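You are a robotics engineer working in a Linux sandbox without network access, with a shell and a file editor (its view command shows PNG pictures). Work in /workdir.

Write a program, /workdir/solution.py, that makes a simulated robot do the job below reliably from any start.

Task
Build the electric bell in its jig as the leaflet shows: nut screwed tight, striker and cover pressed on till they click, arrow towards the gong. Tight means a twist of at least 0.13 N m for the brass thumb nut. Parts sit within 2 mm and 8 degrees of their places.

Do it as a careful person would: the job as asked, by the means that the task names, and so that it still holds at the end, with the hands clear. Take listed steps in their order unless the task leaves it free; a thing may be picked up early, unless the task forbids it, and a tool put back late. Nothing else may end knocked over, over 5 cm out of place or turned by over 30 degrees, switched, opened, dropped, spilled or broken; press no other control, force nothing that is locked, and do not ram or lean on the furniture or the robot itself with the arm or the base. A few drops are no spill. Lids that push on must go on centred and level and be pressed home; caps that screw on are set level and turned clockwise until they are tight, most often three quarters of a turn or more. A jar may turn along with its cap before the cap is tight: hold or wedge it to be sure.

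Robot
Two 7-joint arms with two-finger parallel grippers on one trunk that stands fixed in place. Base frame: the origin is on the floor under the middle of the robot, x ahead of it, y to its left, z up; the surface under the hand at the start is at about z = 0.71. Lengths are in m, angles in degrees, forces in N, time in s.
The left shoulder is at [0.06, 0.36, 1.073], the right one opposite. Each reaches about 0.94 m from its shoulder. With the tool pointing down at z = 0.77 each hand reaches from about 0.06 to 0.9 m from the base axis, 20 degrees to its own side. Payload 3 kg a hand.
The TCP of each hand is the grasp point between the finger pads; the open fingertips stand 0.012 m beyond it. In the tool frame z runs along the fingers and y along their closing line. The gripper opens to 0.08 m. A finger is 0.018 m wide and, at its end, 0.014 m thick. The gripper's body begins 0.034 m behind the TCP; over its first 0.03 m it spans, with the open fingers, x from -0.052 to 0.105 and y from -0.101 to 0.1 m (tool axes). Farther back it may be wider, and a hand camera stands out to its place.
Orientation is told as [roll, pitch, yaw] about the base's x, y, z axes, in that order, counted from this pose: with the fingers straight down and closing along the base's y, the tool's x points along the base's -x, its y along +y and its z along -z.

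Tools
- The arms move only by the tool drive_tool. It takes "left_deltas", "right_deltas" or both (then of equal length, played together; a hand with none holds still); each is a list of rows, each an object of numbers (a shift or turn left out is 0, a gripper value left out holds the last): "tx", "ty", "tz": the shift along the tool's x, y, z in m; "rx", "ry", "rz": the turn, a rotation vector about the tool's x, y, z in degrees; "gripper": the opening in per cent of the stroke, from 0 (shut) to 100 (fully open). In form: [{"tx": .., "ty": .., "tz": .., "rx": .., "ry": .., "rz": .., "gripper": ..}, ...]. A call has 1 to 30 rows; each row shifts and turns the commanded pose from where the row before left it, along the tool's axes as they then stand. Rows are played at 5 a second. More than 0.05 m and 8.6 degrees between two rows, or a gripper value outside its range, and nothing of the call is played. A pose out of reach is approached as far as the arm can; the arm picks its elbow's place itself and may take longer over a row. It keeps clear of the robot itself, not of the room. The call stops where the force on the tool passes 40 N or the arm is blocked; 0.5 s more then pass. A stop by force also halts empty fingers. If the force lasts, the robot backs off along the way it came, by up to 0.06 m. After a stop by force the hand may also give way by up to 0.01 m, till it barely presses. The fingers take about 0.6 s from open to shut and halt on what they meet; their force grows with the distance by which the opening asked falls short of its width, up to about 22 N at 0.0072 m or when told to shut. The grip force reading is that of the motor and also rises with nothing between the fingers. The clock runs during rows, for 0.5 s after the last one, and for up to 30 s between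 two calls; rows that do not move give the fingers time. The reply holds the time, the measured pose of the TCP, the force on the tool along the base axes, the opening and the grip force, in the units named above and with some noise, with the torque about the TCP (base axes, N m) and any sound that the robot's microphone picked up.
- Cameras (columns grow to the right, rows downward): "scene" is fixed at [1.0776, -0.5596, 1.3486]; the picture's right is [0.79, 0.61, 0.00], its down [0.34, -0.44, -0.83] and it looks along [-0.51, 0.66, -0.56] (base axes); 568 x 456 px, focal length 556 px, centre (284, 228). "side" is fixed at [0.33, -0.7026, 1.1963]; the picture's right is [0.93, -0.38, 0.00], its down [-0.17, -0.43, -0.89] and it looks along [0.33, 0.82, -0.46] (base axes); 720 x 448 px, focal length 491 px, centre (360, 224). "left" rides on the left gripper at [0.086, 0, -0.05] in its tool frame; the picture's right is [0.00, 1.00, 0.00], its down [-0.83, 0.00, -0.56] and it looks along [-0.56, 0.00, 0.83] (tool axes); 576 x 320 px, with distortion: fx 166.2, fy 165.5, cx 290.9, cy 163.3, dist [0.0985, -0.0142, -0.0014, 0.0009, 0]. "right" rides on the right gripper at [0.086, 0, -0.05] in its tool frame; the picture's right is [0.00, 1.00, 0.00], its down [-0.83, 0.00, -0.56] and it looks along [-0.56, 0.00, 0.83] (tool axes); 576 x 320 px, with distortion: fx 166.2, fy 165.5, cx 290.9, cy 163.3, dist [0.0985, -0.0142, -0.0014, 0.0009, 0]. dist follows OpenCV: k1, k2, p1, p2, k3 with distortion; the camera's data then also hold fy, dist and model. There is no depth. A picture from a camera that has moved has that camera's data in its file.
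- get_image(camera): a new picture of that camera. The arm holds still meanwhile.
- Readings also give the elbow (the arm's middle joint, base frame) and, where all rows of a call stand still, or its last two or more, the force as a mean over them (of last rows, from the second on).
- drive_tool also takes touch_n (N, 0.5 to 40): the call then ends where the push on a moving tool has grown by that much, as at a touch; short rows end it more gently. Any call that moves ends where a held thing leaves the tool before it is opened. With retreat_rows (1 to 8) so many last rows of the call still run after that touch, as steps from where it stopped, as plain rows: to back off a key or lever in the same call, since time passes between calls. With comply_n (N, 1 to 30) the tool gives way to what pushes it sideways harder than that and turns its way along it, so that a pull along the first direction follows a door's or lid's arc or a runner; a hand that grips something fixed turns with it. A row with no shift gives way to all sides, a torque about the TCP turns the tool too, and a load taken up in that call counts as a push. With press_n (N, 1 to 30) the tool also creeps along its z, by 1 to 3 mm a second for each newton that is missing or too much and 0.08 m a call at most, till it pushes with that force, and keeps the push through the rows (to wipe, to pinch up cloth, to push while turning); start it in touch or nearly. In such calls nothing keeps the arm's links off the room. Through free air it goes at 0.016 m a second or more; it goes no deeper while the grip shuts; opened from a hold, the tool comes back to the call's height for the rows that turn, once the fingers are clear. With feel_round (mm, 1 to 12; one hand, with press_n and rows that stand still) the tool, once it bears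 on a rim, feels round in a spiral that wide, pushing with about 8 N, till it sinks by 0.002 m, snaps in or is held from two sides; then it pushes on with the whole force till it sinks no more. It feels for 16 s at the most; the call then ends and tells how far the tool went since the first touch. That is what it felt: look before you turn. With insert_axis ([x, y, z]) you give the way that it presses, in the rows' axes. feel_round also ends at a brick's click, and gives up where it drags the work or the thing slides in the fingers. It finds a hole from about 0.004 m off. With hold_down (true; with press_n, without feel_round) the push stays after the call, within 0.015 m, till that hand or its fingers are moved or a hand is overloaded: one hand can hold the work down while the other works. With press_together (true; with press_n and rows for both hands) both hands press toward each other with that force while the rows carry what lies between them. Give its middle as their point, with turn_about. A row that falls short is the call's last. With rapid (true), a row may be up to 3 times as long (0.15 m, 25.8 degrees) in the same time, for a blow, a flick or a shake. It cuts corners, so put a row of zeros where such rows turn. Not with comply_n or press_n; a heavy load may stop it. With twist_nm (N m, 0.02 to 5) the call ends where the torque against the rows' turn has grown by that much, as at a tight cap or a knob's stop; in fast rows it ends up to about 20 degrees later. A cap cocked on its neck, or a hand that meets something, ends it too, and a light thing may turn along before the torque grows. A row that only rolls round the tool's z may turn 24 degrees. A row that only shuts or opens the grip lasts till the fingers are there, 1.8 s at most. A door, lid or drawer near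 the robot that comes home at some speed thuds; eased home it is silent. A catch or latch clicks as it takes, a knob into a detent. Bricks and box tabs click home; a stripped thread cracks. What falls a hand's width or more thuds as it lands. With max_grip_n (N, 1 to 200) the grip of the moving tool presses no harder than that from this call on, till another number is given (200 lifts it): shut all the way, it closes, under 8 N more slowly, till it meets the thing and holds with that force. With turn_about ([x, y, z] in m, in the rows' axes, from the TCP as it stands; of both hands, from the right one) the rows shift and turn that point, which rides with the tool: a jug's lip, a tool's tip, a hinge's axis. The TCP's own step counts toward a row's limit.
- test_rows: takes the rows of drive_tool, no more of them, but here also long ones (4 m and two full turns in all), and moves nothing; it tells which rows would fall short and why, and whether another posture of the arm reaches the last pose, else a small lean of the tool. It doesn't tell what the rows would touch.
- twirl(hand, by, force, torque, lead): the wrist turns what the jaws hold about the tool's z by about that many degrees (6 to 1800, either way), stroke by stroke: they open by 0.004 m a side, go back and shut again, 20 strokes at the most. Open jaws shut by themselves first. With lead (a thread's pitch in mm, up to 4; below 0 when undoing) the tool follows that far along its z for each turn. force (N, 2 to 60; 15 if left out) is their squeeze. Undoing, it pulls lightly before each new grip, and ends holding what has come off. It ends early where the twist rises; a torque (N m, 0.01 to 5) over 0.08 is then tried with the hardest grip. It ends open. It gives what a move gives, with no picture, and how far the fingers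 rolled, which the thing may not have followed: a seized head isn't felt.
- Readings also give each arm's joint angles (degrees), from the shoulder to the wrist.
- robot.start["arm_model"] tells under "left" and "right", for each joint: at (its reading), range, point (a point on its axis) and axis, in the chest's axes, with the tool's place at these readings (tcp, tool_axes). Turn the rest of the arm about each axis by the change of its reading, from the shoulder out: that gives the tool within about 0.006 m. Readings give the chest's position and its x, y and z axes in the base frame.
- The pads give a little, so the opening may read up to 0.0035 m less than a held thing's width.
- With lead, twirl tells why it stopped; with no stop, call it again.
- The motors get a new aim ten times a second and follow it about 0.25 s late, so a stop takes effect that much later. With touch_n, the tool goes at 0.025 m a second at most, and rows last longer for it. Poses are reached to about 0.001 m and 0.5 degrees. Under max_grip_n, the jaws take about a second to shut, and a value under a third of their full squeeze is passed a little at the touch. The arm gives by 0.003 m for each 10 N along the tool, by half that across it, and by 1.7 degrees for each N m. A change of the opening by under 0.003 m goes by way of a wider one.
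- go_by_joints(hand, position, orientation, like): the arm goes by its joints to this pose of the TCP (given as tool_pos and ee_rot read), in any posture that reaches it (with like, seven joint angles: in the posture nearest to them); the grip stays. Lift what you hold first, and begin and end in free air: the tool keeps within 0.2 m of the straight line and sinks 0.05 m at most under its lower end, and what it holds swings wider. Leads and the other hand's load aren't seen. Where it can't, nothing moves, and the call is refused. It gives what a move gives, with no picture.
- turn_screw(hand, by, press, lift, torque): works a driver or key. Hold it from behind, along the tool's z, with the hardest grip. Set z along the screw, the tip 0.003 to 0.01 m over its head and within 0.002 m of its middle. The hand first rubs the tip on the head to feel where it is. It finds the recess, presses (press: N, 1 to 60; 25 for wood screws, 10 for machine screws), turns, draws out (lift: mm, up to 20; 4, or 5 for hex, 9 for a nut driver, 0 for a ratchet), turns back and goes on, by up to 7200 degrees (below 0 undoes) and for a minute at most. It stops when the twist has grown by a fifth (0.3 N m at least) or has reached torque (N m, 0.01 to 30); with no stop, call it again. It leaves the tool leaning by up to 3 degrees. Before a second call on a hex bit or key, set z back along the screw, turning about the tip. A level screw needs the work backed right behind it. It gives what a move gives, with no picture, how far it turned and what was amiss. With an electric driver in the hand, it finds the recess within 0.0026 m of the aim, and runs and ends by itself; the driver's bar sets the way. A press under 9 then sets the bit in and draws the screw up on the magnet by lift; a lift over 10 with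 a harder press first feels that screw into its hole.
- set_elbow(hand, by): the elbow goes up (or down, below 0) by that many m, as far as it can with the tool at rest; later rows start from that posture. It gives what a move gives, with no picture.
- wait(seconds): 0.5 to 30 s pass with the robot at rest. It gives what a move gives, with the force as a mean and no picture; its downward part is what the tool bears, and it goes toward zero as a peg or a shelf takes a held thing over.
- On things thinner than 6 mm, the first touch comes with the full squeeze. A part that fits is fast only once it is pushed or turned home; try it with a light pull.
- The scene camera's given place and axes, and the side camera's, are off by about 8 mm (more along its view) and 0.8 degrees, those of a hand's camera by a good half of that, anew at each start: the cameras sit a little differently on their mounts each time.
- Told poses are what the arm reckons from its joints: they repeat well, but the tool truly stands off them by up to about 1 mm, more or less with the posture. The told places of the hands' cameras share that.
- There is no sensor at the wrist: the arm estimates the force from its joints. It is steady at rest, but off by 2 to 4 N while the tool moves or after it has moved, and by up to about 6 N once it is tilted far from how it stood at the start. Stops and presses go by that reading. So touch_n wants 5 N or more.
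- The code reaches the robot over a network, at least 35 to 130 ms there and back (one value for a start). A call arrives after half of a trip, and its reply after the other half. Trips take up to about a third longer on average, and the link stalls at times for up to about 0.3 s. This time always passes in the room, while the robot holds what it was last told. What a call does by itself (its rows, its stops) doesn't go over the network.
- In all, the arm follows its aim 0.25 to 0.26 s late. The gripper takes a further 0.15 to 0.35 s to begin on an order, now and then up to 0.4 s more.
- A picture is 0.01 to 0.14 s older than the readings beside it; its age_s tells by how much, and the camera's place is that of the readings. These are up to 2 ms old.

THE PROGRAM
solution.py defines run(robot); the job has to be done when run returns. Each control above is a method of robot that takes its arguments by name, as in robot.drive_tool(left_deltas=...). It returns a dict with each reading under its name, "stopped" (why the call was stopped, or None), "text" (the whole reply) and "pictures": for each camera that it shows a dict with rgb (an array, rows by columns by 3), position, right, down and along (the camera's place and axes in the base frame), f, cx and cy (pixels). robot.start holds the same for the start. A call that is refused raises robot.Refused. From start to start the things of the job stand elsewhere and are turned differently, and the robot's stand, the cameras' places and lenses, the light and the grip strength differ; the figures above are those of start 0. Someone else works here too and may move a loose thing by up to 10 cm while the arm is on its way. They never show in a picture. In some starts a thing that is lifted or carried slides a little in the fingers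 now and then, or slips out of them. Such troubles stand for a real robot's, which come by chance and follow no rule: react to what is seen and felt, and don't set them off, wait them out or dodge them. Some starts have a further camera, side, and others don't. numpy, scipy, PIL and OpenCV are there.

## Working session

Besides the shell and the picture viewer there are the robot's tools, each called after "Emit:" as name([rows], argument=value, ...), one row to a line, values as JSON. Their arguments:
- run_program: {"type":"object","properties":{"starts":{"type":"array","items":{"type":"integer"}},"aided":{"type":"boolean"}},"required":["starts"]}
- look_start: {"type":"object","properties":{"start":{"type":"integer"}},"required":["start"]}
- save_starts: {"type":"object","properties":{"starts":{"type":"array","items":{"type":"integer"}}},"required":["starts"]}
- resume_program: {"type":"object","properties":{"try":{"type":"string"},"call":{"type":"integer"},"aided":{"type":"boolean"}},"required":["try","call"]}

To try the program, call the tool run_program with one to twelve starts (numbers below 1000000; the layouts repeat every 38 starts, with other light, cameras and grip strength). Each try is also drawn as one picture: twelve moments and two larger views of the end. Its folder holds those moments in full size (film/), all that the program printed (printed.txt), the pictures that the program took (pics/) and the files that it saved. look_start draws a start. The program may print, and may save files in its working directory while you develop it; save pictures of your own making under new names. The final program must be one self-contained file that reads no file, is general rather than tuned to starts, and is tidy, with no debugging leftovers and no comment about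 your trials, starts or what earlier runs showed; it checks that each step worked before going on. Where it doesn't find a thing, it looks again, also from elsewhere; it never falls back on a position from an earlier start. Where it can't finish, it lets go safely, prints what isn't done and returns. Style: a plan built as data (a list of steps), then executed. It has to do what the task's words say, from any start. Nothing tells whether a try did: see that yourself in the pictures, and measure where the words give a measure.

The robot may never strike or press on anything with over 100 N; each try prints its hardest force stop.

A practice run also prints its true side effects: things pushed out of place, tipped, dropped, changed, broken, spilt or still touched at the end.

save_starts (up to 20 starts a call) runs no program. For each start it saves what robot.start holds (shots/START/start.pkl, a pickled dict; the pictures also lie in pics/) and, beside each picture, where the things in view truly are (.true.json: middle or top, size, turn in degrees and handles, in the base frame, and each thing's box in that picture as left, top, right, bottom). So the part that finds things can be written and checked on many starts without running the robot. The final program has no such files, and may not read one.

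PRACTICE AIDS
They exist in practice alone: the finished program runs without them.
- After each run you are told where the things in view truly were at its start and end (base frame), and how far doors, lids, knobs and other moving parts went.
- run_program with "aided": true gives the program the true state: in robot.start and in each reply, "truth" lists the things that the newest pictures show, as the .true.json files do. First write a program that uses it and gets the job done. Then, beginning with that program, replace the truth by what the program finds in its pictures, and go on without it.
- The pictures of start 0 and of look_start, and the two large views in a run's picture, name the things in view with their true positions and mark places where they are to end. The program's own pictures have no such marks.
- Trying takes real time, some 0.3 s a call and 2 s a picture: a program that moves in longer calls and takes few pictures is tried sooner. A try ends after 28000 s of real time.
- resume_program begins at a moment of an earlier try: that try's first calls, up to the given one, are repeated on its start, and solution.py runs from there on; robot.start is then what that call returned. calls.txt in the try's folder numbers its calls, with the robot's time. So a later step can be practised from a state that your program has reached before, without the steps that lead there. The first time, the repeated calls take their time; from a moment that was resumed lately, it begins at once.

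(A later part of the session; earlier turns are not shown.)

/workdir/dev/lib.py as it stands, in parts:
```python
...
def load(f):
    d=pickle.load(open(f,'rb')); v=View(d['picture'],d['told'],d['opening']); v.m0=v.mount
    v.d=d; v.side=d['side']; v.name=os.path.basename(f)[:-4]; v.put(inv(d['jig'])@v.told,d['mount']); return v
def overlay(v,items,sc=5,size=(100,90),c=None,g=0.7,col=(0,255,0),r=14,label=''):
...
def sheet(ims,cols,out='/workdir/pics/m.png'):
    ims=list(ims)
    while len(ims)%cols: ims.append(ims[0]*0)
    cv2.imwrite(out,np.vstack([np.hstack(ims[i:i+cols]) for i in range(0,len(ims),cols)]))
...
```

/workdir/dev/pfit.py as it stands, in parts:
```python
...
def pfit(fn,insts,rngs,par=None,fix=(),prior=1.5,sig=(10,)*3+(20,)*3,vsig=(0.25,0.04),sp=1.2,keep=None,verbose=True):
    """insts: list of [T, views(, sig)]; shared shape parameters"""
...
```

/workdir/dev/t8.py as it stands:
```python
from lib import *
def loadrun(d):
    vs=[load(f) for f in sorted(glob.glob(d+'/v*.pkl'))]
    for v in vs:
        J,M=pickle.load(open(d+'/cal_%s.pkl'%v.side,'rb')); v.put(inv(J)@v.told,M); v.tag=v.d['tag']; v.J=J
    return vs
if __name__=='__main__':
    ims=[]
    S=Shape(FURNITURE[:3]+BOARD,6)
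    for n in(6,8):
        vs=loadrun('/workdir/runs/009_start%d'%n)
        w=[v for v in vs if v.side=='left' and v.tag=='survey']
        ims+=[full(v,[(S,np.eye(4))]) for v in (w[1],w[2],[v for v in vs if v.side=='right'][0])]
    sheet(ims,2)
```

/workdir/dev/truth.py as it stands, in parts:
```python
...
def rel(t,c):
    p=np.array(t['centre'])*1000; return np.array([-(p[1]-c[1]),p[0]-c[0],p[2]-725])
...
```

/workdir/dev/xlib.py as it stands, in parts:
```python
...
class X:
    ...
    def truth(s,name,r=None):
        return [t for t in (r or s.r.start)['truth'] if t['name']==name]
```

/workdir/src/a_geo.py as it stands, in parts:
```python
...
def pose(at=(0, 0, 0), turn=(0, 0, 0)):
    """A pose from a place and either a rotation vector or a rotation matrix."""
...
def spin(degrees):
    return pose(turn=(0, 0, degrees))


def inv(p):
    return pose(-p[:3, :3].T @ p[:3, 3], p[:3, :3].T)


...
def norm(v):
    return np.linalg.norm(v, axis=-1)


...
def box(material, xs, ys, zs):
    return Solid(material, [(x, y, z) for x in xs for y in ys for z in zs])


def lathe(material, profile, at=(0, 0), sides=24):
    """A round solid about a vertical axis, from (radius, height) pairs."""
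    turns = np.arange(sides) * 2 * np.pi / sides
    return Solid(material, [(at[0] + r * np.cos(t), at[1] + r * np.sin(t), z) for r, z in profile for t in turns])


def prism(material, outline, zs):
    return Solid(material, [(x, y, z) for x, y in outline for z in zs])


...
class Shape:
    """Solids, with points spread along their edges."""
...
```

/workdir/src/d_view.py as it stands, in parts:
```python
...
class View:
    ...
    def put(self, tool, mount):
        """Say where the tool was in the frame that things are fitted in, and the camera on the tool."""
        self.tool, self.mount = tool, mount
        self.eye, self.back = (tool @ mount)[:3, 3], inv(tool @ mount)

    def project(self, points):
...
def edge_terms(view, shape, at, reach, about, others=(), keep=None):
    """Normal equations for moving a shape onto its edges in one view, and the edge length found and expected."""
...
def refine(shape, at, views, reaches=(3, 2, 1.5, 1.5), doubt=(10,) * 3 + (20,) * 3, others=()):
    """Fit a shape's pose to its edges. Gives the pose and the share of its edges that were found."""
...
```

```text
truly, at the end (base frame, m): iron yoke middle [0.758, 0.086, 0.732], turned -121.0 degrees; bell coil middle [0.54, 0.068, 0.734], turned 11.0 degrees; bell coil middle [0.754, -0.121, 0.719], turned -36.0 degrees; white gong spacer middle [0.776, -0.016, 0.719], turned 167.0 degrees; chrome gong middle [0.545, -0.203, 0.733], turned 90.0 degrees; brass thumb nut middle [0.748, -0.066, 0.717], turned -114.0 degrees; bell striker middle [0.642, 0.088, 0.736], turned -75.0 degrees; red bell cover middle [0.602, -0.408, 0.742], turned -11.0 degrees; black bell base middle [0.635, -0.127, 0.747], turned -90.0 degrees; bell board middle [0.635, -0.127, 0.724], turned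 -90.0 degrees; broken bobbin middle [0.85, 0.22, 0.723], turned -90.0 degrees; tape strip middle [0.908, 0.006, 0.8], turned -86.0 degrees; tape strip middle [0.909, -0.009, 0.8], turned -86.0 degrees; tape strip middle [0.909, -0.024, 0.8], turned -86.0 degrees; bell leaflet middle [0.624, 0.362, 0.843], turned -89.0 degrees; tape strip middle [0.907, -0.038, 0.8], turned -87.0 degrees
truly, parts that move: tape strip length turns from 0 (shut) to 110 (open) degrees: -0.1 at the start, -0.1 to -0.1 on the way, -0.1 at the end; tape strip length turns from 0 (shut) to 110 (open) degrees: 0.1 at the start, 0.1 to 0.1 on the way, 0.1 at the end; tape strip length turns from 0 (shut) to 110 (open) degrees: -0.1 at the start, -0.1 to -0.1 on the way, -0.1 at the end; tape strip length turns from 0 (shut) to 110 (open) degrees: -0.1 at the start, -0.1 to -0.1 on the way, -0.1 at the end; tape strip length turns from 0 (shut) to 110 (open) degrees: 0.1 at the start, 0.1 to 0.1 on the way, 0.1 at the end; tape strip length turns from 0 (shut) to 110 (open) degrees: -0 at the start, -0 to -0 on the way, -0 at the end; tape strip length turns from 0 (shut) to 110 (open) degrees: -0.1 at the start, -0.1 to -0.1 on the way, -0.1 at the end; tape strip length turns from 0 (shut) to 110 (open) degrees: -0.1 at the start, -0.1 to -0.1 on the way, -0.1 at the end
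skip (70, 120, 0) no clear way for the right hand
0.56 0.7 [ 635.28 -127.02  724.84]
skip (-70, 120, 0) no clear way for the left hand
0.56 0.76 [ 635.28 -127.34  723.97]
237

start 14: the program ran to its end; ended at 118 s after 79 calls; force stops 0; side effects: none; picture: runs/010_start14/film.png
truly, at the start (base frame, m): iron yoke middle [0.684, -0.163, 0.739], turned -47.0 degrees; bell coil middle [0.711, -0.036, 0.723], turned 177.0 degrees; bell coil middle [0.513, -0.118, 0.734], turned 128.0 degrees; white gong spacer middle [0.706, -0.286, 0.719], turned -163.0 degrees; chrome gong middle [0.725, -0.097, 0.718], turned 6.0 degrees; brass thumb nut middle [0.466, 0.058, 0.717], turned -82.0 degrees; bell striker middle [0.707, 0.188, 0.724], turned 30.0 degrees; red bell cover middle [0.601, -0.159, 0.748], turned -70.0 degrees; tape strip middle [0.857, -0.225, 0.8], turned -85.0 degrees; tape strip middle [0.858, -0.203, 0.8], turned -85.0 degrees; bell leaflet middle [0.577, 0.468, 0.843], turned -90.0 degrees; tape strip length middle [0.87, -0.224, 0.8], turned to -0.1 degrees (shut 0.0, open 110.0); tape strip length middle [0.87, -0.202, 0.8], turned to -0.1 degrees (shut 0.0, open 110.0); wound coil middle [0.948, -0.226, 0.937], turned -90.0 degrees; tape strip length middle [0.882, -0.223, 0.8], turned to 0.1 degrees (shut 0.0, open 110.0); tape strip middle [0.86, -0.129, 0.8], turned -87.0 degrees
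truly, at the end (base frame, m): iron yoke middle [0.684, -0.163, 0.739], turned -47.0 degrees; bell coil middle [0.791, -0.045, 0.723], turned -175.0 degrees; bell coil middle [0.513, -0.118, 0.734], turned 128.0 degrees; white gong spacer middle [0.706, -0.286, 0.719], turned -163.0 degrees; chrome gong middle [0.725, -0.097, 0.718], turned 6.0 degrees; brass thumb nut middle [0.466, 0.058, 0.717], turned -82.0 degrees; bell striker middle [0.707, 0.188, 0.724], turned 30.0 degrees; red bell cover middle [0.601, -0.159, 0.748], turned -70.0 degrees; tape strip middle [0.857, 0.163, 0.8], turned -86.0 degrees; tape strip middle [0.86, 0.134, 0.8], turned -86.0 degrees; tape strip length middle [0.869, 0.164, 0.8], turned to -0.1 degrees (shut 0.0, open 110.0); tape strip middle [0.859, 0.12, 0.8], turned -86.0 degrees; tape strip length middle [0.871, 0.149, 0.8], turned to -0.1 degrees (shut 0.0, open 110.0); tape strip middle [0.858, 0.106, 0.8], turned -86.0 degrees; tape strip length middle [0.872, 0.135, 0.8], turned to -0.1 degrees (shut 0.0, open 110.0); tape strip length middle [0.881, 0.165, 0.8], turned to 0.1 degrees (shut 0.0, open 110.0)
truly, parts that move: tape strip length turns from 0 (shut) to 110 (open) degrees: -0.1 at the start, -0.1 to -0.1 on the way, -0.1 at the end; tape strip length turns from 0 (shut) to 110 (open) degrees: -0.1 at the start, -0.1 to -0.1 on the way, -0.1 at the end; tape strip length turns from 0 (shut) to 110 (open) degrees: 0.1 at the start, 0.1 to 0.1 on the way, 0.1 at the end; tape strip length turns from 0 (shut) to 110 (open) degrees: 0.1 at the start, 0.1 to 0.1 on the way, 0.1 at the end; tape strip length turns from 0 (shut) to 110 (open) degrees: -0.1 at the start, -0.1 to -0.1 on the way, -0.1 at the end; tape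 strip length turns from 0 (shut) to 110 (open) degrees: 0 at the start, 0 to 0 on the way, 0 at the end; tape strip length turns from 0 (shut) to 110 (open) degrees: -0.1 at the start, -0.1 to -0.1 on the way, -0.1 at the end; tape strip length turns from 0 (shut) to 110 (open) degrees: -0.1 at the start, -0.1 to -0.1 on the way, -0.1 at the end
0.56 0.73 [584.76 -26.74 724.6 ]
skip (-70, 120, 0) no clear way for the left hand
0.56 0.77 [585.2  -27.23 724.3 ]
196

start 17: the program ran to its end; ended at 121 s after 78 calls; force stops 0; side effects: none; picture: runs/010_start17/film.png
truly, at the start (base frame, m): iron yoke middle [0.715, 0.187, 0.715], turned 159.0 degrees; bell coil middle [0.47, -0.003, 0.719], turned -64.0 degrees; bell coil middle [0.469, 0.183, 0.719], turned 143.0 degrees; white gong spacer middle [0.629, -0.331, 0.719], turned 134.0 degrees; chrome gong middle [0.538, -0.334, 0.718], turned 42.0 degrees; brass thumb nut middle [0.684, -0.327, 0.717], turned -25.0 degrees; bell striker middle [0.701, -0.023, 0.719], turned 90.0 degrees; red bell cover middle [0.681, 0.09, 0.748], turned 8.0 degrees; bell leaflet middle [0.59, 0.452, 0.843], turned -89.0 degrees; black bell base middle [0.585, -0.027, 0.747], turned -90.0 degrees; bell board middle [0.585, -0.027, 0.724], turned -90.0 degrees; brown scrap box middle [0.853, 0.356, 0.78], turned -86.0 degrees; wound coil middle [0.948, 0.174, 0.937], turned -90.0 degrees; started masking tape roll middle [0.776, -0.166, 0.714], turned -90.0 degrees; turret clamp lever middle [0.972, 0.27, 0.914], turned to -0.0 degrees (shut 0.0, open 55.0); tape strip middle [0.858, -0.203, 0.8], turned -85.0 degrees
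truly, at the end (base frame, m): iron yoke middle [0.715, 0.187, 0.715], turned 159.0 degrees; bell coil middle [0.47, -0.003, 0.719], turned -64.0 degrees; bell coil middle [0.469, 0.183, 0.719], turned 143.0 degrees; white gong spacer middle [0.629, -0.331, 0.719], turned 134.0 degrees; chrome gong middle [0.538, -0.334, 0.718], turned 42.0 degrees; brass thumb nut middle [0.684, -0.327, 0.717], turned -25.0 degrees; bell striker middle [0.701, -0.023, 0.719], turned 90.0 degrees; red bell cover middle [0.681, 0.09, 0.748], turned 8.0 degrees; tape strip middle [0.859, 0.091, 0.8], turned -86.0 degrees; tape strip middle [0.859, 0.076, 0.8], turned -86.0 degrees; tape strip middle [0.857, 0.062, 0.8], turned -87.0 degrees; tape strip middle [0.858, 0.047, 0.8], turned -87.0 degrees; tape strip length middle [0.869, 0.063, 0.8], turned to -0.1 degrees (shut 0.0, open 110.0); tape strip length middle [0.87, 0.048, 0.8], turned to -0.1 degrees (shut 0.0, open 110.0); black bell base middle [0.585, -0.027, 0.747], turned -90.0 degrees; tape strip length middle [0.882, 0.049, 0.8], turned to 0.1 degrees (shut 0.0, open 110.0)
truly, parts that move: turret clamp lever turns from 0 (shut) to 55 (open) degrees: -0 at the start, -0 to -0 on the way, -0 at the end; tape strip length turns from 0 (shut) to 110 (open) degrees: -0.1 at the start, -0.1 to -0.1 on the way, -0.1 at the end; tape strip length turns from 0 (shut) to 110 (open) degrees: 0.1 at the start, 0.1 to 0.1 on the way, 0.1 at the end; tape strip length turns from 0 (shut) to 110 (open) degrees: -0.1 at the start, -0.1 to -0.1 on the way, -0.1 at the end; tape strip end turns from 0 (shut) to 110 (open) degrees: -0 at the start, -0 to -0 on the way, -0 at the end; tape strip length turns from 0 (shut) to 110 (open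) degrees: -0.1 at the start, -0.1 to -0.1 on the way, -0.1 at the end; tape strip length turns from 0 (shut) to 110 (open) degrees: -0.1 at the start, -0.1 to -0.1 on the way, -0.1 at the end; tape strip length turns from 0 (shut) to 110 (open) degrees: -0 at the start, -0 to -0 on the way, -0 at the end
0.46 0.72 [584.96 -27.25 724.41]
skip (-70, 120, 0) no clear way for the left hand
0.46 0.68 [585.68 -27.45 723.52]
215

start 18: the program ran to its end; ended at 109 s after 77 calls; force stops 0; side effects: none; picture: runs/010_start18/film.png
truly, at the start (base frame, m): iron yoke middle [0.469, 0.181, 0.739], turned 100.0 degrees; bell coil middle [0.389, 0.174, 0.734], turned -155.0 degrees; bell coil middle [0.48, 0.296, 0.734], turned -174.0 degrees; white gong spacer middle [0.45, -0.205, 0.719], turned -164.0 degrees; chrome gong middle [0.559, -0.067, 0.733], turned -42.0 degrees; brass thumb nut middle [0.388, -0.084, 0.732], turned 79.0 degrees; bell striker middle [0.582, 0.263, 0.728], turned 102.0 degrees; red bell cover middle [0.607, 0.096, 0.743], turned -173.0 degrees; black bell base middle [0.485, 0.073, 0.747], turned -90.0 degrees; bell board middle [0.485, 0.073, 0.724], turned -90.0 degrees; bell leaflet middle [0.467, 0.551, 0.843], turned -89.0 degrees; started masking tape roll middle [0.676, -0.066, 0.714], turned -90.0 degrees; wound coil middle [0.848, -0.026, 0.937], turned -90.0 degrees; wound coil middle [0.848, -0.126, 0.937], turned -90.0 degrees; wound coil middle [0.848, 0.074, 0.937], turned -90.0 degrees; wound coil middle [0.848, 0.274, 0.937], turned -90.0 degrees
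truly, at the end (base frame, m): iron yoke middle [0.469, 0.181, 0.739], turned 100.0 degrees; bell coil middle [0.389, 0.174, 0.734], turned -155.0 degrees; bell coil middle [0.48, 0.296, 0.734], turned -174.0 degrees; white gong spacer middle [0.45, -0.205, 0.719], turned -164.0 degrees; chrome gong middle [0.559, -0.067, 0.733], turned -42.0 degrees; brass thumb nut middle [0.388, -0.084, 0.732], turned 79.0 degrees; bell striker middle [0.582, 0.263, 0.728], turned 102.0 degrees; red bell cover middle [0.607, 0.096, 0.743], turned -173.0 degrees; black bell base middle [0.485, 0.073, 0.747], turned -90.0 degrees; bell board middle [0.485, 0.073, 0.724], turned -90.0 degrees; bell leaflet middle [0.467, 0.551, 0.843], turned -89.0 degrees; brown scrap box middle [0.753, 0.456, 0.78], turned -86.0 degrees; wound coil middle [0.848, 0.274, 0.937], turned -90.0 degrees; wound coil middle [0.848, 0.174, 0.937], turned -90.0 degrees; started masking tape roll middle [0.676, -0.066, 0.714], turned -90.0 degrees; turret clamp lever middle [0.872, 0.37, 0.914], turned to -0.0 degrees (shut 0.0, open 55.0)
truly, parts that move: tape strip length turns from 0 (shut) to 110 (open) degrees: -0.1 at the start, -0.1 to -0.1 on the way, -0.1 at the end; tape strip length turns from 0 (shut) to 110 (open) degrees: -0.1 at the start, -0.1 to -0.1 on the way, -0.1 at the end; tape strip length turns from 0 (shut) to 110 (open) degrees: -0.1 at the start, -0.1 to -0.1 on the way, -0.1 at the end; tape strip length turns from 0 (shut) to 110 (open) degrees: -0.1 at the start, -0.1 to -0.1 on the way, -0.1 at the end; tape strip length turns from 0 (shut) to 110 (open) degrees: -0.1 at the start, -0.1 to -0.1 on the way, -0.1 at the end; tape strip length turns from 0 (shut) to 110 (open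) degrees: -0.1 at the start, -0.1 to -0.1 on the way, -0.1 at the end; turret clamp lever turns from 0 (shut) to 55 (open) degrees: -0 at the start, -0 to -0 on the way, -0 at the end
0.54 0.66 [484.9   73.46 724.41]
0.54 0.66 [485.76  72.45 724.8 ]
no view bell coil [-223.54   -5.96    9.28]
218

start 19: the program ran to its end; ended at 122 s after 78 calls; force stops 0; side effects: none; picture: runs/010_start19/film.png
truly, at the start (base frame, m): iron yoke middle [0.473, 0.012, 0.735], turned -114.0 degrees; bell coil middle [0.757, -0.11, 0.723], turned 38.0 degrees; bell coil middle [0.618, 0.272, 0.734], turned -95.0 degrees; white gong spacer middle [0.579, -0.294, 0.719], turned 11.0 degrees; chrome gong middle [0.677, -0.281, 0.718], turned -15.0 degrees; brass thumb nut middle [0.546, -0.136, 0.732], turned 104.0 degrees; bell striker middle [0.714, 0.163, 0.716], turned 100.0 degrees; red bell cover middle [0.71, -0.021, 0.743], turned 144.0 degrees; bell leaflet middle [0.587, 0.515, 0.843], turned -91.0 degrees; wound coil middle [0.948, 0.224, 0.937], turned -90.0 degrees; wound coil middle [0.948, -0.276, 0.937], turned -90.0 degrees; wound coil middle [0.948, -0.176, 0.937], turned -90.0 degrees; brown scrap box middle [0.853, 0.406, 0.78], turned -86.0 degrees; black bell base middle [0.585, 0.023, 0.747], turned -90.0 degrees; started masking tape roll middle [0.813, -0.128, 0.714], turned -103.0 degrees; turret clamp lever middle [0.972, 0.32, 0.914], turned to -0.0 degrees (shut 0.0, open 55.0)
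truly, at the end (base frame, m): iron yoke middle [0.473, 0.012, 0.735], turned -114.0 degrees; bell coil middle [0.757, -0.11, 0.723], turned 38.0 degrees; bell coil middle [0.618, 0.272, 0.734], turned -95.0 degrees; white gong spacer middle [0.579, -0.294, 0.719], turned 11.0 degrees; chrome gong middle [0.677, -0.281, 0.718], turned -15.0 degrees; brass thumb nut middle [0.546, -0.136, 0.732], turned 104.0 degrees; bell striker middle [0.714, 0.163, 0.716], turned 100.0 degrees; red bell cover middle [0.71, -0.021, 0.743], turned 144.0 degrees; black bell base middle [0.585, 0.023, 0.747], turned -90.0 degrees; bell board middle [0.585, 0.023, 0.724], turned -90.0 degrees; brown scrap box middle [0.853, 0.406, 0.78], turned -86.0 degrees; bell leaflet middle [0.587, 0.515, 0.843], turned -91.0 degrees; wound coil middle [0.948, 0.224, 0.937], turned -90.0 degrees; wound coil middle [0.948, 0.124, 0.937], turned -90.0 degrees; turret clamp lever middle [0.972, 0.32, 0.914], turned to -0.0 degrees (shut 0.0, open 55.0); empty bobbin middle [0.993, 0.126, 0.812], turned 41.0 degrees
truly, parts that move: turret clamp lever turns from 0 (shut) to 55 (open) degrees: -0 at the start, -0 to -0 on the way, -0 at the end; tape strip length turns from 0 (shut) to 110 (open) degrees: -0.1 at the start, -0.1 to -0.1 on the way, -0.1 at the end; tape strip length turns from 0 (shut) to 110 (open) degrees: -0.1 at the start, -0.1 to -0.1 on the way, -0.1 at the end; tape strip length turns from 0 (shut) to 110 (open) degrees: -0.1 at the start, -0.1 to -0.1 on the way, -0.1 at the end; tape strip length turns from 0 (shut) to 110 (open) degrees: 0.1 at the start, 0.1 to 0.1 on the way, 0.1 at the end; tape strip length turns from 0 (shut) to 110 (open) degrees: -0.1 at the start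, -0.1 to -0.1 on the way, -0.1 at the end; tape strip length turns from 0 (shut) to 110 (open) degrees: -0.1 at the start, -0.1 to -0.1 on the way, -0.1 at the end; tape strip length turns from 0 (shut) to 110 (open) degrees: -0.1 at the start, -0.1 to -0.1 on the way, -0.1 at the end
skip (70, 120, 0) no clear way for the right hand
0.48 0.78 [585.4   23.18 724.54]
0.48 0.7 [585.29  22.83 724.31]
221

start 25: the program ran to its end; ended at 126 s after 79 calls; force stops 0; side effects: none; picture: runs/010_start25/film.png
truly, at the start (base frame, m): iron yoke middle [0.502, 0.063, 0.739], turned -90.0 degrees; bell coil middle [0.721, 0.085, 0.723], turned -95.0 degrees; bell coil middle [0.494, 0.116, 0.734], turned 38.0 degrees; white gong spacer middle [0.614, -0.253, 0.734], turned 76.0 degrees; chrome gong middle [0.674, -0.375, 0.718], turned -60.0 degrees; brass thumb nut middle [0.569, -0.212, 0.732], turned 42.0 degrees; bell striker middle [0.625, 0.16, 0.731], turned -12.0 degrees; red bell cover middle [0.534, -0.37, 0.733], turned 83.0 degrees; bell leaflet middle [0.575, 0.418, 0.843], turned -90.0 degrees; tape strip middle [0.857, -0.275, 0.8], turned -85.0 degrees; tape strip middle [0.858, -0.253, 0.8], turned -85.0 degrees; black bell base middle [0.585, -0.077, 0.747], turned -90.0 degrees; started masking tape roll middle [0.776, -0.216, 0.714], turned -90.0 degrees; bell board middle [0.585, -0.077, 0.724], turned -90.0 degrees; tape strip length middle [0.87, -0.274, 0.8], turned to -0.1 degrees (shut 0.0, open 110.0); tape strip length middle [0.87, -0.252, 0.8], turned to -0.1 degrees (shut 0.0, open 110.0)
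truly, at the end (base frame, m): iron yoke middle [0.502, 0.063, 0.739], turned -90.0 degrees; bell coil middle [0.721, 0.085, 0.723], turned -95.0 degrees; bell coil middle [0.516, 0.096, 0.734], turned 37.0 degrees; white gong spacer middle [0.614, -0.253, 0.734], turned 76.0 degrees; chrome gong middle [0.674, -0.375, 0.718], turned -60.0 degrees; brass thumb nut middle [0.569, -0.212, 0.732], turned 42.0 degrees; bell striker middle [0.625, 0.16, 0.731], turned -12.0 degrees; red bell cover middle [0.534, -0.37, 0.733], turned 83.0 degrees; black bell base middle [0.585, -0.077, 0.747], turned -90.0 degrees; bell board middle [0.585, -0.077, 0.724], turned -90.0 degrees; brown scrap box middle [0.853, 0.306, 0.78], turned -86.0 degrees; bell leaflet middle [0.575, 0.418, 0.843], turned -90.0 degrees; wound coil middle [0.948, 0.124, 0.937], turned -90.0 degrees; wound coil middle [0.948, 0.024, 0.937], turned -90.0 degrees; tape strip end middle [0.933, -0.07, 0.8], turned to -0.0 degrees (shut 0.0, open 110.0); turret clamp lever middle [0.972, 0.22, 0.914], turned to -0.0 degrees (shut 0.0, open 55.0)
truly, parts that move: tape strip length turns from 0 (shut) to 110 (open) degrees: -0.1 at the start, -0.1 to -0.1 on the way, -0.1 at the end; tape strip length turns from 0 (shut) to 110 (open) degrees: -0.1 at the start, -0.1 to -0.1 on the way, -0.1 at the end; tape strip length turns from 0 (shut) to 110 (open) degrees: 0.1 at the start, 0.1 to 0.1 on the way, 0.1 at the end; tape strip length turns from 0 (shut) to 110 (open) degrees: 0.1 at the start, 0.1 to 0.1 on the way, 0.1 at the end; tape strip length turns from 0 (shut) to 110 (open) degrees: -0.1 at the start, -0.1 to -0.1 on the way, -0.1 at the end; tape strip length turns from 0 (shut) to 110 (open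) degrees: 0 at the start, 0 to 0 on the way, 0 at the end; tape strip end turns from 0 (shut) to 110 (open) degrees: -0 at the start, -0 to -0 on the way, -0 at the end; tape strip end turns from 0 (shut) to 110 (open) degrees: -0 at the start, -0 to -0 on the way, -0 at the end
0.63 0.77 [585.13 -76.76 724.72]
skip (-70, 120, 0) no clear way for the left hand
0.63 0.78 [584.94 -77.66 724.63]
244

start 29: the program ran to its end; ended at 132 s after 83 calls; force stops 0; side effects: none; picture: runs/010_start29/film.png
truly, at the start (base frame, m): iron yoke middle [0.666, 0.051, 0.724], turned -69.0 degrees; bell coil middle [0.548, 0.149, 0.734], turned -69.0 degrees; bell coil middle [0.658, 0.141, 0.722], turned 77.0 degrees; white gong spacer middle [0.517, -0.297, 0.734], turned 177.0 degrees; chrome gong middle [0.446, -0.137, 0.733], turned -18.0 degrees; brass thumb nut middle [0.453, -0.318, 0.732], turned 158.0 degrees; bell striker middle [0.436, -0.034, 0.725], turned -148.0 degrees; red bell cover middle [0.664, -0.31, 0.743], turned 124.0 degrees; bell leaflet middle [0.519, 0.41, 0.843], turned -89.0 degrees; black bell base middle [0.535, -0.077, 0.747], turned -90.0 degrees; bell board middle [0.535, -0.077, 0.724], turned -90.0 degrees; tape strip middle [0.808, -0.253, 0.8], turned -85.0 degrees; started masking tape roll middle [0.726, -0.216, 0.714], turned -90.0 degrees; tape strip length middle [0.831, -0.273, 0.8], turned to 0.1 degrees (shut 0.0, open 110.0); wound coil middle [0.898, -0.276, 0.937], turned -90.0 degrees; tape strip length middle [0.843, -0.272, 0.8], turned to 0.0 degrees (shut 0.0, open 110.0)
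truly, at the end (base frame, m): iron yoke middle [0.666, 0.051, 0.724], turned -69.0 degrees; bell coil middle [0.548, 0.149, 0.734], turned -69.0 degrees; bell coil middle [0.658, 0.141, 0.722], turned 77.0 degrees; white gong spacer middle [0.517, -0.297, 0.734], turned 177.0 degrees; chrome gong middle [0.446, -0.137, 0.733], turned -18.0 degrees; brass thumb nut middle [0.453, -0.318, 0.732], turned 158.0 degrees; bell striker middle [0.436, -0.034, 0.725], turned -148.0 degrees; red bell cover middle [0.664, -0.31, 0.743], turned 124.0 degrees; black bell base middle [0.535, -0.077, 0.747], turned -90.0 degrees; bell board middle [0.535, -0.077, 0.724], turned -90.0 degrees; tape strip middle [0.807, 0.113, 0.8], turned -86.0 degrees; tape strip length middle [0.819, 0.114, 0.8], turned to -0.1 degrees (shut 0.0, open 110.0); bell leaflet middle [0.519, 0.41, 0.843], turned -89.0 degrees; brown scrap box middle [0.803, 0.306, 0.78], turned -86.0 degrees; wound coil middle [0.898, 0.124, 0.937], turned -90.0 degrees; wound coil middle [0.898, 0.024, 0.937], turned -90.0 degrees
truly, parts that move: tape strip length turns from 0 (shut) to 110 (open) degrees: 0.1 at the start, 0.1 to 0.1 on the way, 0.1 at the end; tape strip length turns from 0 (shut) to 110 (open) degrees: 0 at the start, 0 to 0 on the way, 0 at the end; tape strip length turns from 0 (shut) to 110 (open) degrees: 0.1 at the start, -0.1 to 0.1 on the way, -0.1 at the end; tape strip end turns from 0 (shut) to 110 (open) degrees: -0 at the start, -0 to -0 on the way, -0 at the end; tape strip end turns from 0 (shut) to 110 (open) degrees: -0 at the start, -0 to -0 on the way, -0 at the end; tape strip end turns from 0 (shut) to 110 (open) degrees: -0 at the start, -0 to -0 on the way, -0 at the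 end; tape strip length turns from 0 (shut) to 110 (open) degrees: 0 at the start, 0 to 0 on the way, 0 at the end; tape strip length turns from 0 (shut) to 110 (open) degrees: -0.1 at the start, -0.1 to -0.1 on the way, -0.1 at the end
0.54 0.69 [535.05 -77.   724.68]
0.54 0.69 [535.17 -76.35 724.66]
244

start 33: the program ran to its end; ended at 105 s after 74 calls; force stops 0; side effects: none; picture: runs/010_start33/film.png
truly, at the start (base frame, m): iron yoke middle [0.723, 0.143, 0.724], turned 64.0 degrees; bell coil middle [0.534, 0.322, 0.734], turned -50.0 degrees; bell coil middle [0.544, 0.248, 0.734], turned 83.0 degrees; white gong spacer middle [0.515, -0.084, 0.734], turned 121.0 degrees; chrome gong middle [0.685, -0.199, 0.726], turned -94.0 degrees; brass thumb nut middle [0.643, -0.096, 0.732], turned 36.0 degrees; bell striker middle [0.693, 0.298, 0.725], turned 14.0 degrees; red bell cover middle [0.707, -0.035, 0.742], turned -3.0 degrees; started masking tape roll middle [0.776, -0.066, 0.714], turned -90.0 degrees; wound coil middle [0.948, -0.126, 0.937], turned -90.0 degrees; tape strip length middle [0.872, -0.028, 0.8], turned to -0.1 degrees (shut 0.0, open 110.0); wound coil middle [0.948, -0.226, 0.937], turned -90.0 degrees; wound coil middle [0.948, -0.026, 0.937], turned -90.0 degrees; tape strip middle [0.859, 0.044, 0.8], turned -86.0 degrees; black bell base middle [0.585, 0.073, 0.747], turned -90.0 degrees; bell board middle [0.585, 0.073, 0.724], turned -90.0 degrees
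truly, at the end (base frame, m): iron yoke middle [0.723, 0.143, 0.724], turned 64.0 degrees; bell coil middle [0.534, 0.322, 0.734], turned -50.0 degrees; bell coil middle [0.544, 0.248, 0.734], turned 83.0 degrees; white gong spacer middle [0.515, -0.084, 0.734], turned 121.0 degrees; chrome gong middle [0.685, -0.199, 0.726], turned -94.0 degrees; brass thumb nut middle [0.643, -0.096, 0.732], turned 36.0 degrees; bell striker middle [0.693, 0.298, 0.725], turned 14.0 degrees; red bell cover middle [0.707, -0.035, 0.742], turned -3.0 degrees; bell leaflet middle [0.575, 0.568, 0.843], turned -90.0 degrees; black bell base middle [0.585, 0.073, 0.747], turned -90.0 degrees; bell board middle [0.585, 0.073, 0.724], turned -90.0 degrees; brown scrap box middle [0.853, 0.456, 0.78], turned -86.0 degrees
truly, parts that move: tape strip length turns from 0 (shut) to 110 (open) degrees: -0.1 at the start, -0.1 to -0.1 on the way, -0.1 at the end; tape strip end turns from 0 (shut) to 110 (open) degrees: -0 at the start, -0 to -0 on the way, -0 at the end; tape strip end turns from 0 (shut) to 110 (open) degrees: -0 at the start, -0 to -0 on the way, -0 at the end; tape strip end turns from 0 (shut) to 110 (open) degrees: -0 at the start, -0 to -0 on the way, -0 at the end; tape strip end turns from 0 (shut) to 110 (open) degrees: -0 at the start, -0 to -0 on the way, -0 at the end; tape strip length turns from 0 (shut) to 110 (open) degrees: -0.1 at the start, -0.1 to -0.1 on the way, -0.1 at the end; tape strip length turns from 0 (shut) to 110 (open) degrees: -0.1 at the start, -0.1 to -0.1 on the way, -0.1 at the end; tape strip length turns from 0 (shut) to 110 (open) degrees: -0.1 at the start, -0.1 to -0.1 on the way, -0.1 at the end
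skip (70, 120, 0) no clear way for the right hand
0.52 0.71 [585.15  73.41 724.62]
0.52 0.74 [585.14  72.8  724.48]
no view bell striker [-225.22  107.82    0.69]
196

start 37: the program ran to its end; ended at 112 s after 73 calls; force stops 0; side effects: none; picture: runs/010_start37/film.png
truly, at the start (base frame, m): iron yoke middle [0.721, 0.01, 0.739], turned 90.0 degrees; bell coil middle [0.514, -0.007, 0.719], turned 162.0 degrees; bell coil middle [0.776, 0.209, 0.722], turned -69.0 degrees; white gong spacer middle [0.575, -0.333, 0.719], turned -68.0 degrees; chrome gong middle [0.654, -0.319, 0.718], turned 141.0 degrees; brass thumb nut middle [0.539, -0.272, 0.732], turned -159.0 degrees; bell striker middle [0.659, 0.151, 0.734], turned 167.0 degrees; red bell cover middle [0.753, -0.131, 0.743], turned 4.0 degrees; bell leaflet middle [0.635, 0.459, 0.843], turned -92.0 degrees; black bell base middle [0.635, -0.027, 0.747], turned -90.0 degrees; bell board middle [0.635, -0.027, 0.724], turned -90.0 degrees; started masking tape roll middle [0.826, -0.166, 0.714], turned -90.0 degrees; broken bobbin middle [0.85, 0.32, 0.723], turned -90.0 degrees
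truly, at the end (base frame, m): iron yoke middle [0.721, 0.01, 0.739], turned 90.0 degrees; bell coil middle [0.514, -0.007, 0.719], turned 162.0 degrees; bell coil middle [0.776, 0.209, 0.722], turned -69.0 degrees; white gong spacer middle [0.575, -0.333, 0.719], turned -68.0 degrees; chrome gong middle [0.654, -0.319, 0.718], turned 141.0 degrees; brass thumb nut middle [0.539, -0.272, 0.732], turned -159.0 degrees; bell striker middle [0.659, 0.151, 0.734], turned 167.0 degrees; red bell cover middle [0.753, -0.131, 0.743], turned 4.0 degrees; tape strip middle [0.907, 0.163, 0.8], turned -86.0 degrees; broken bobbin middle [0.85, 0.32, 0.723], turned -90.0 degrees; tape strip end middle [0.981, 0.17, 0.8], turned to -0.0 degrees (shut 0.0, open 110.0); brown scrap box middle [0.903, 0.356, 0.78], turned -86.0 degrees; tape strip end middle [0.984, 0.128, 0.8], turned to -0.0 degrees (shut 0.0, open 110.0); broken bobbin middle [0.95, 0.3, 0.723], turned -10.0 degrees; broken bobbin middle [0.93, 0.35, 0.723], turned -50.0 degrees; black bell base middle [0.635, -0.027, 0.747], turned -90.0 degrees
truly, parts that move: tape strip end turns from 0 (shut) to 110 (open) degrees: -0 at the start, -0 to -0 on the way, -0 at the end; tape strip length turns from 0 (shut) to 110 (open) degrees: -0.1 at the start, -0.1 to -0.1 on the way, -0.1 at the end; tape strip length turns from 0 (shut) to 110 (open) degrees: -0.1 at the start, -0.1 to -0.1 on the way, -0.1 at the end; tape strip length turns from 0 (shut) to 110 (open) degrees: -0.1 at the start, -0.1 to -0.1 on the way, -0.1 at the end; tape strip length turns from 0 (shut) to 110 (open) degrees: -0.1 at the start, -0.1 to -0.1 on the way, -0.1 at the end; tape strip length turns from 0 (shut) to 110 (open) degrees: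 -0.1 at the start, -0.1 to -0.1 on the way, -0.1 at the end; tape strip length turns from 0 (shut) to 110 (open) degrees: -0.1 at the start, -0.1 to -0.1 on the way, -0.1 at the end; tape strip length turns from 0 (shut) to 110 (open) degrees: -0.1 at the start, -0.1 to -0.1 on the way, -0.1 at the end
skip (70, 120, 0) no clear way for the right hand
0.51 0.7 [634.92 -26.2  724.98]
skip (-70, 120, 0) no clear way for the left hand
0.51 0.76 [634.84 -27.67 724.28]
no view bell coil [-236.92  140.75   -1.85]
193
```

```bash
cat /tmp/load.txt
```

```text
Mem:            3984         325        3693          13         179        3659
 13:31:14 up  1:03,  0 users,  load average: 0.00, 0.03, 0.00
Mem:            3984         324        3693          13         180        3659
 13:31:59 up  1:04,  0 users,  load average: 0.00, 0.02, 0.00
Mem:            3984         798        3065          13         341        3186
 13:32:44 up  1:04,  0 users,  load average: 0.00, 0.02, 0.00
Mem:            3984        1248        2601          13         354        2736
 13:33:29 up  1:05,  0 users,  load average: 0.16, 0.06, 0.01
Mem:            3984        1742        2064          13         398        2242
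 13:34:14 up  1:06,  0 users,  load average: 0.21, 0.08, 0.02
Mem:            3984        1957        1813          13         435        2027
 13:34:59 up  1:07,  0 users,  load average: 0.49, 0.18, 0.06
```

```bash
cd /workdir
ls runs | tr '\n' ' '; cat > dev/data.py <<'E'
from lib import *
import truth
RUNS={n:'/workdir/runs/009_start%d'%n for n in(5,6,8,13)}
RUNS.update({n:'/workdir/runs/010_start%d'%n for n in(0,7,9,11,14,17,18,19,25,29,33,37)})
def loadrun(d):
    d=RUNS.get(d,d)
    vs=[load(f) for f in sorted(glob.glob(d+'/v*.pkl'))]
    for v in vs:
        J,M=pickle.load(open(d+'/cal_%s.pkl'%v.side,'rb')); v.put(inv(J)@v.told,M); v.tag=v.d['tag']; v.J=J; v.name=d.split('start')[-1]+':'+v.name
    return vs
def things(vs,name):
    """truth entries (jig frame centre, yaw, tilt) for a name"""
    J=vs[0].J; c=np.round((J[:3,3]-(35,23,0))/50)*50+(35,23,0); out={}
    for v in vs:
        for t in v.d['truth'] or []:
            if t['name']==name: out[tuple(t['centre'])]=(truth.rel(t,c),(t['yaw']+270)%360-180,t['tilt'])
    return list(out.values())
def closeups(vs,name):
    out=[]
    for c,yaw,tilt in things(vs,name):
        w=[v for v in vs if v.tag==name and norm(v.project(c[None])[0]-v.centre)<12]
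        if w: out.append((c,yaw,tilt,w))
    return out
E
cat > dev/t12.py <<'E'
from data import *
name=sys.argv[1]; sz=int(sys.argv[2]); ims=[]
for n in RUNS:
    vs=loadrun(n)
    for c,yaw,tilt,w in closeups(vs,name):
        if len(sys.argv)>3 and not eval(sys.argv[3]): continue
        ims+=[overlay(v,[],200/sz,(sz,sz),c,label='t%d'%tilt) for v in w]
sheet(ims[:40],8)
E
cd dev && python3 t12.py 'bell coil' 50 'tilt>0 or n in (0,7,33,18)'
```

```text
002_start1 004_start0 005_start2 006_start21 007_start0 008_start0 009_start13 009_start5 009_start6 009_start8 010_start0 010_start11 010_start14 010_start17 010_start18 010_start19 010_start25 010_start29 010_start33 010_start37 010_start7 010_start9 
```

View /workdir/pics/m.png

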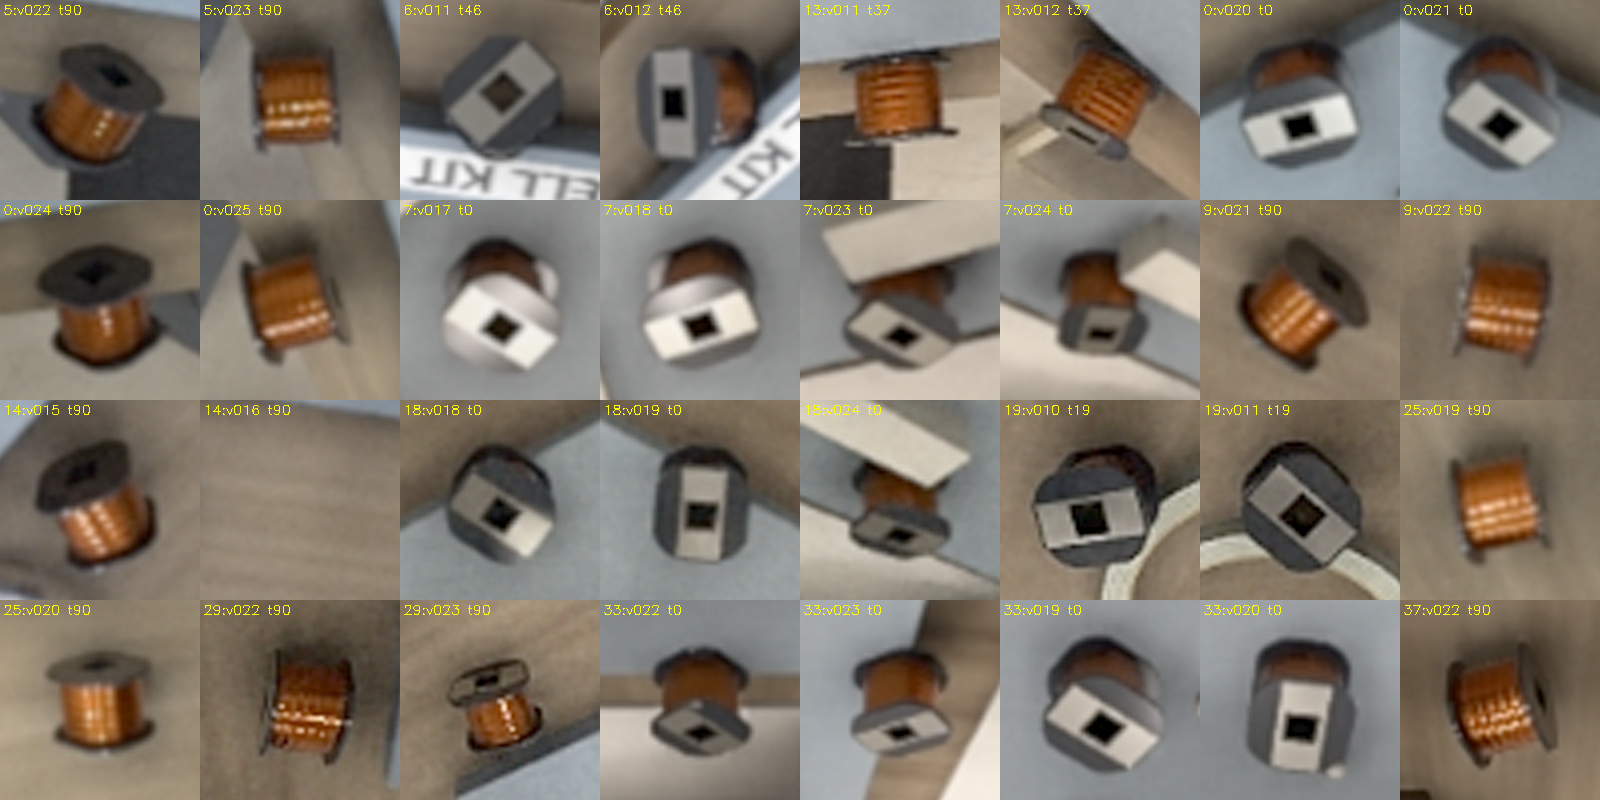

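```bash
cd /workdir && cat > dev/boot.py <<'E'
from data import *
from pfit import pfit,defs
def sphere(count):
    k=np.arange(count)+.5; z=1-2*k/count; t=np.pi*(1+5**.5)*k
    return np.c_[np.sqrt(1-z*z)*np.cos(t),np.sqrt(1-z*z)*np.sin(t),z]
def seedfit(sh,c,yaw,tilt,w,sym=False):
    """truth-seeded edge fit: centre of bounding box c, tilt known, direction unknown"""
    C=[]
    for d in (range(0,360,30) if tilt>2 else [0]):
        for s in ([0] if (sym or tilt<=2) else range(0,360,30) if tilt>30 else [0]):
            R=pose(turn=tilt*np.array([np.cos(np.radians(d)),np.sin(np.radians(d)),0]))@spin(yaw+s)
            x=R[:3,0]
            if not sym and tilt>30 and norm(x[:2])>.5 and abs((np.degrees(np.arctan2(x[1],x[0]))-yaw+180)%360-180)>25: continue
            C.append(pose(c)@R@pose(-sh.middle))
    sc=[sum(edge_terms(v,sh,T,3,c)[2] for v in w) for T in C]
    R=[refine(sh,C[i],w,(3,3,2,2,1.5,1.5),(1,1,1,10,10,10) if tilt>2 else (1,1,1,.3,.3,2)) for i in np.argsort(sc)[::-1][:5]]
    return max(R,key=lambda r:r[1])
def gather(name,sh,sym=False,runs=RUNS):
    out=[]
    for n in runs:
        vs=loadrun(n)
        for c,yaw,tilt,w in closeups(vs,name):
            if len(w)<2: continue
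            T,q=seedfit(sh,c+(0,0,.2),yaw,tilt,w,sym); out.append([T,w,(1,1,1,10,10,10) if tilt>2 else (1,1,1,.3,.3,2),n,tilt,q])
    return out
def show(sh,I,sz,cols=8,n=32,px=200):
    sheet([overlay(v,[(sh,i[0])],px/sz,(sz,sz),label='t%d %.2f'%(i[4],i[5]),r=10) for i in I for v in i[1]][:n],cols)
E
cat > dev/f_coil.py <<'E'
from boot import *
def coil(a=13,b=12,x1=12,y1=5.5,x2=9,y2=9.3,x3=5,t=1.5,H=19,w=9.8,la=12,lb=5.5,h=3.8):
    o=[(i*x,j*y) for i in(1,-1) for j in(1,-1) for x,y in((x1,y1),(x2,y2),(x3,b))]+[(a,0),(-a,0)]
    return [prism('black',o,(0,t)),prism('black',o,(H-t,H)),lathe('copper',[(w,t),(w,H-t)]),box('print',(-la,la),(-lb,lb),(H,H+.04)),box('hole',(-h,h),(-h,h),(H-.06,H+.1)),box('hole',(-h,h),(-h,h),(-.06,.06))]
sh=Shape(coil()); I=gather('bell coil',sh)
print([(i[3],i[4],round(i[5],2)) for i in I])
p=pfit(coil,[i for i in I if i[5]>.45],(2,1.5,1.5,1.5),fix=('H',),prior=.7)
sh=Shape(coil(**p)); show(sh,sorted(I,key=lambda i:-i[4]),45,n=40)
E
cd dev && time python3 f_coil.py
```

```text
[(5, 0, np.float64(0.53)), (5, 90, np.float64(0.42)), (6, 46, np.float64(0.56)), (6, 0, np.float64(0.58)), (8, 0, np.float64(0.53)), (13, 0, np.float64(0.59)), (13, 37, np.float64(0.48)), (0, 0, np.float64(0.52)), (0, 90, np.float64(0.39)), (7, 0, np.float64(0.55)), (7, 0, np.float64(0.41)), (9, 90, np.float64(0.42)), (9, 0, np.float64(0.53)), (11, 0, np.float64(0.55)), (11, 0, np.float64(0.52)), (14, 90, np.float64(0.32)), (14, 0, np.float64(0.51)), (17, 0, np.float64(0.57)), (17, 0, np.float64(0.54)), (18, 0, np.float64(0.57)), (19, 19, np.float64(0.55)), (19, 0, np.float64(0.51)), (25, 90, np.float64(0.45)), (25, 0, np.float64(0.35)), (29, 0, np.float64(0.47)), (29, 90, np.float64(0.39)), (33, 0, np.float64(0.54)), (33, 0, np.float64(0.55)), (37, 0, np.float64(0.57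))]
coil res 0.29 found 0.63 a=12.38(0.05) b=11.86(0.03) x1=12.11(0.06) y1=6.00(0.17) x2=9.83(0.10) y2=9.82(0.10) x3=5.88(0.13) t=0.53(0.04) w=9.29(0.05) la=12.07(0.04) lb=5.62(0.03) h=3.63(0.05)
real	0m8.118s
user	0m7.896s
sys	0m0.516s
```

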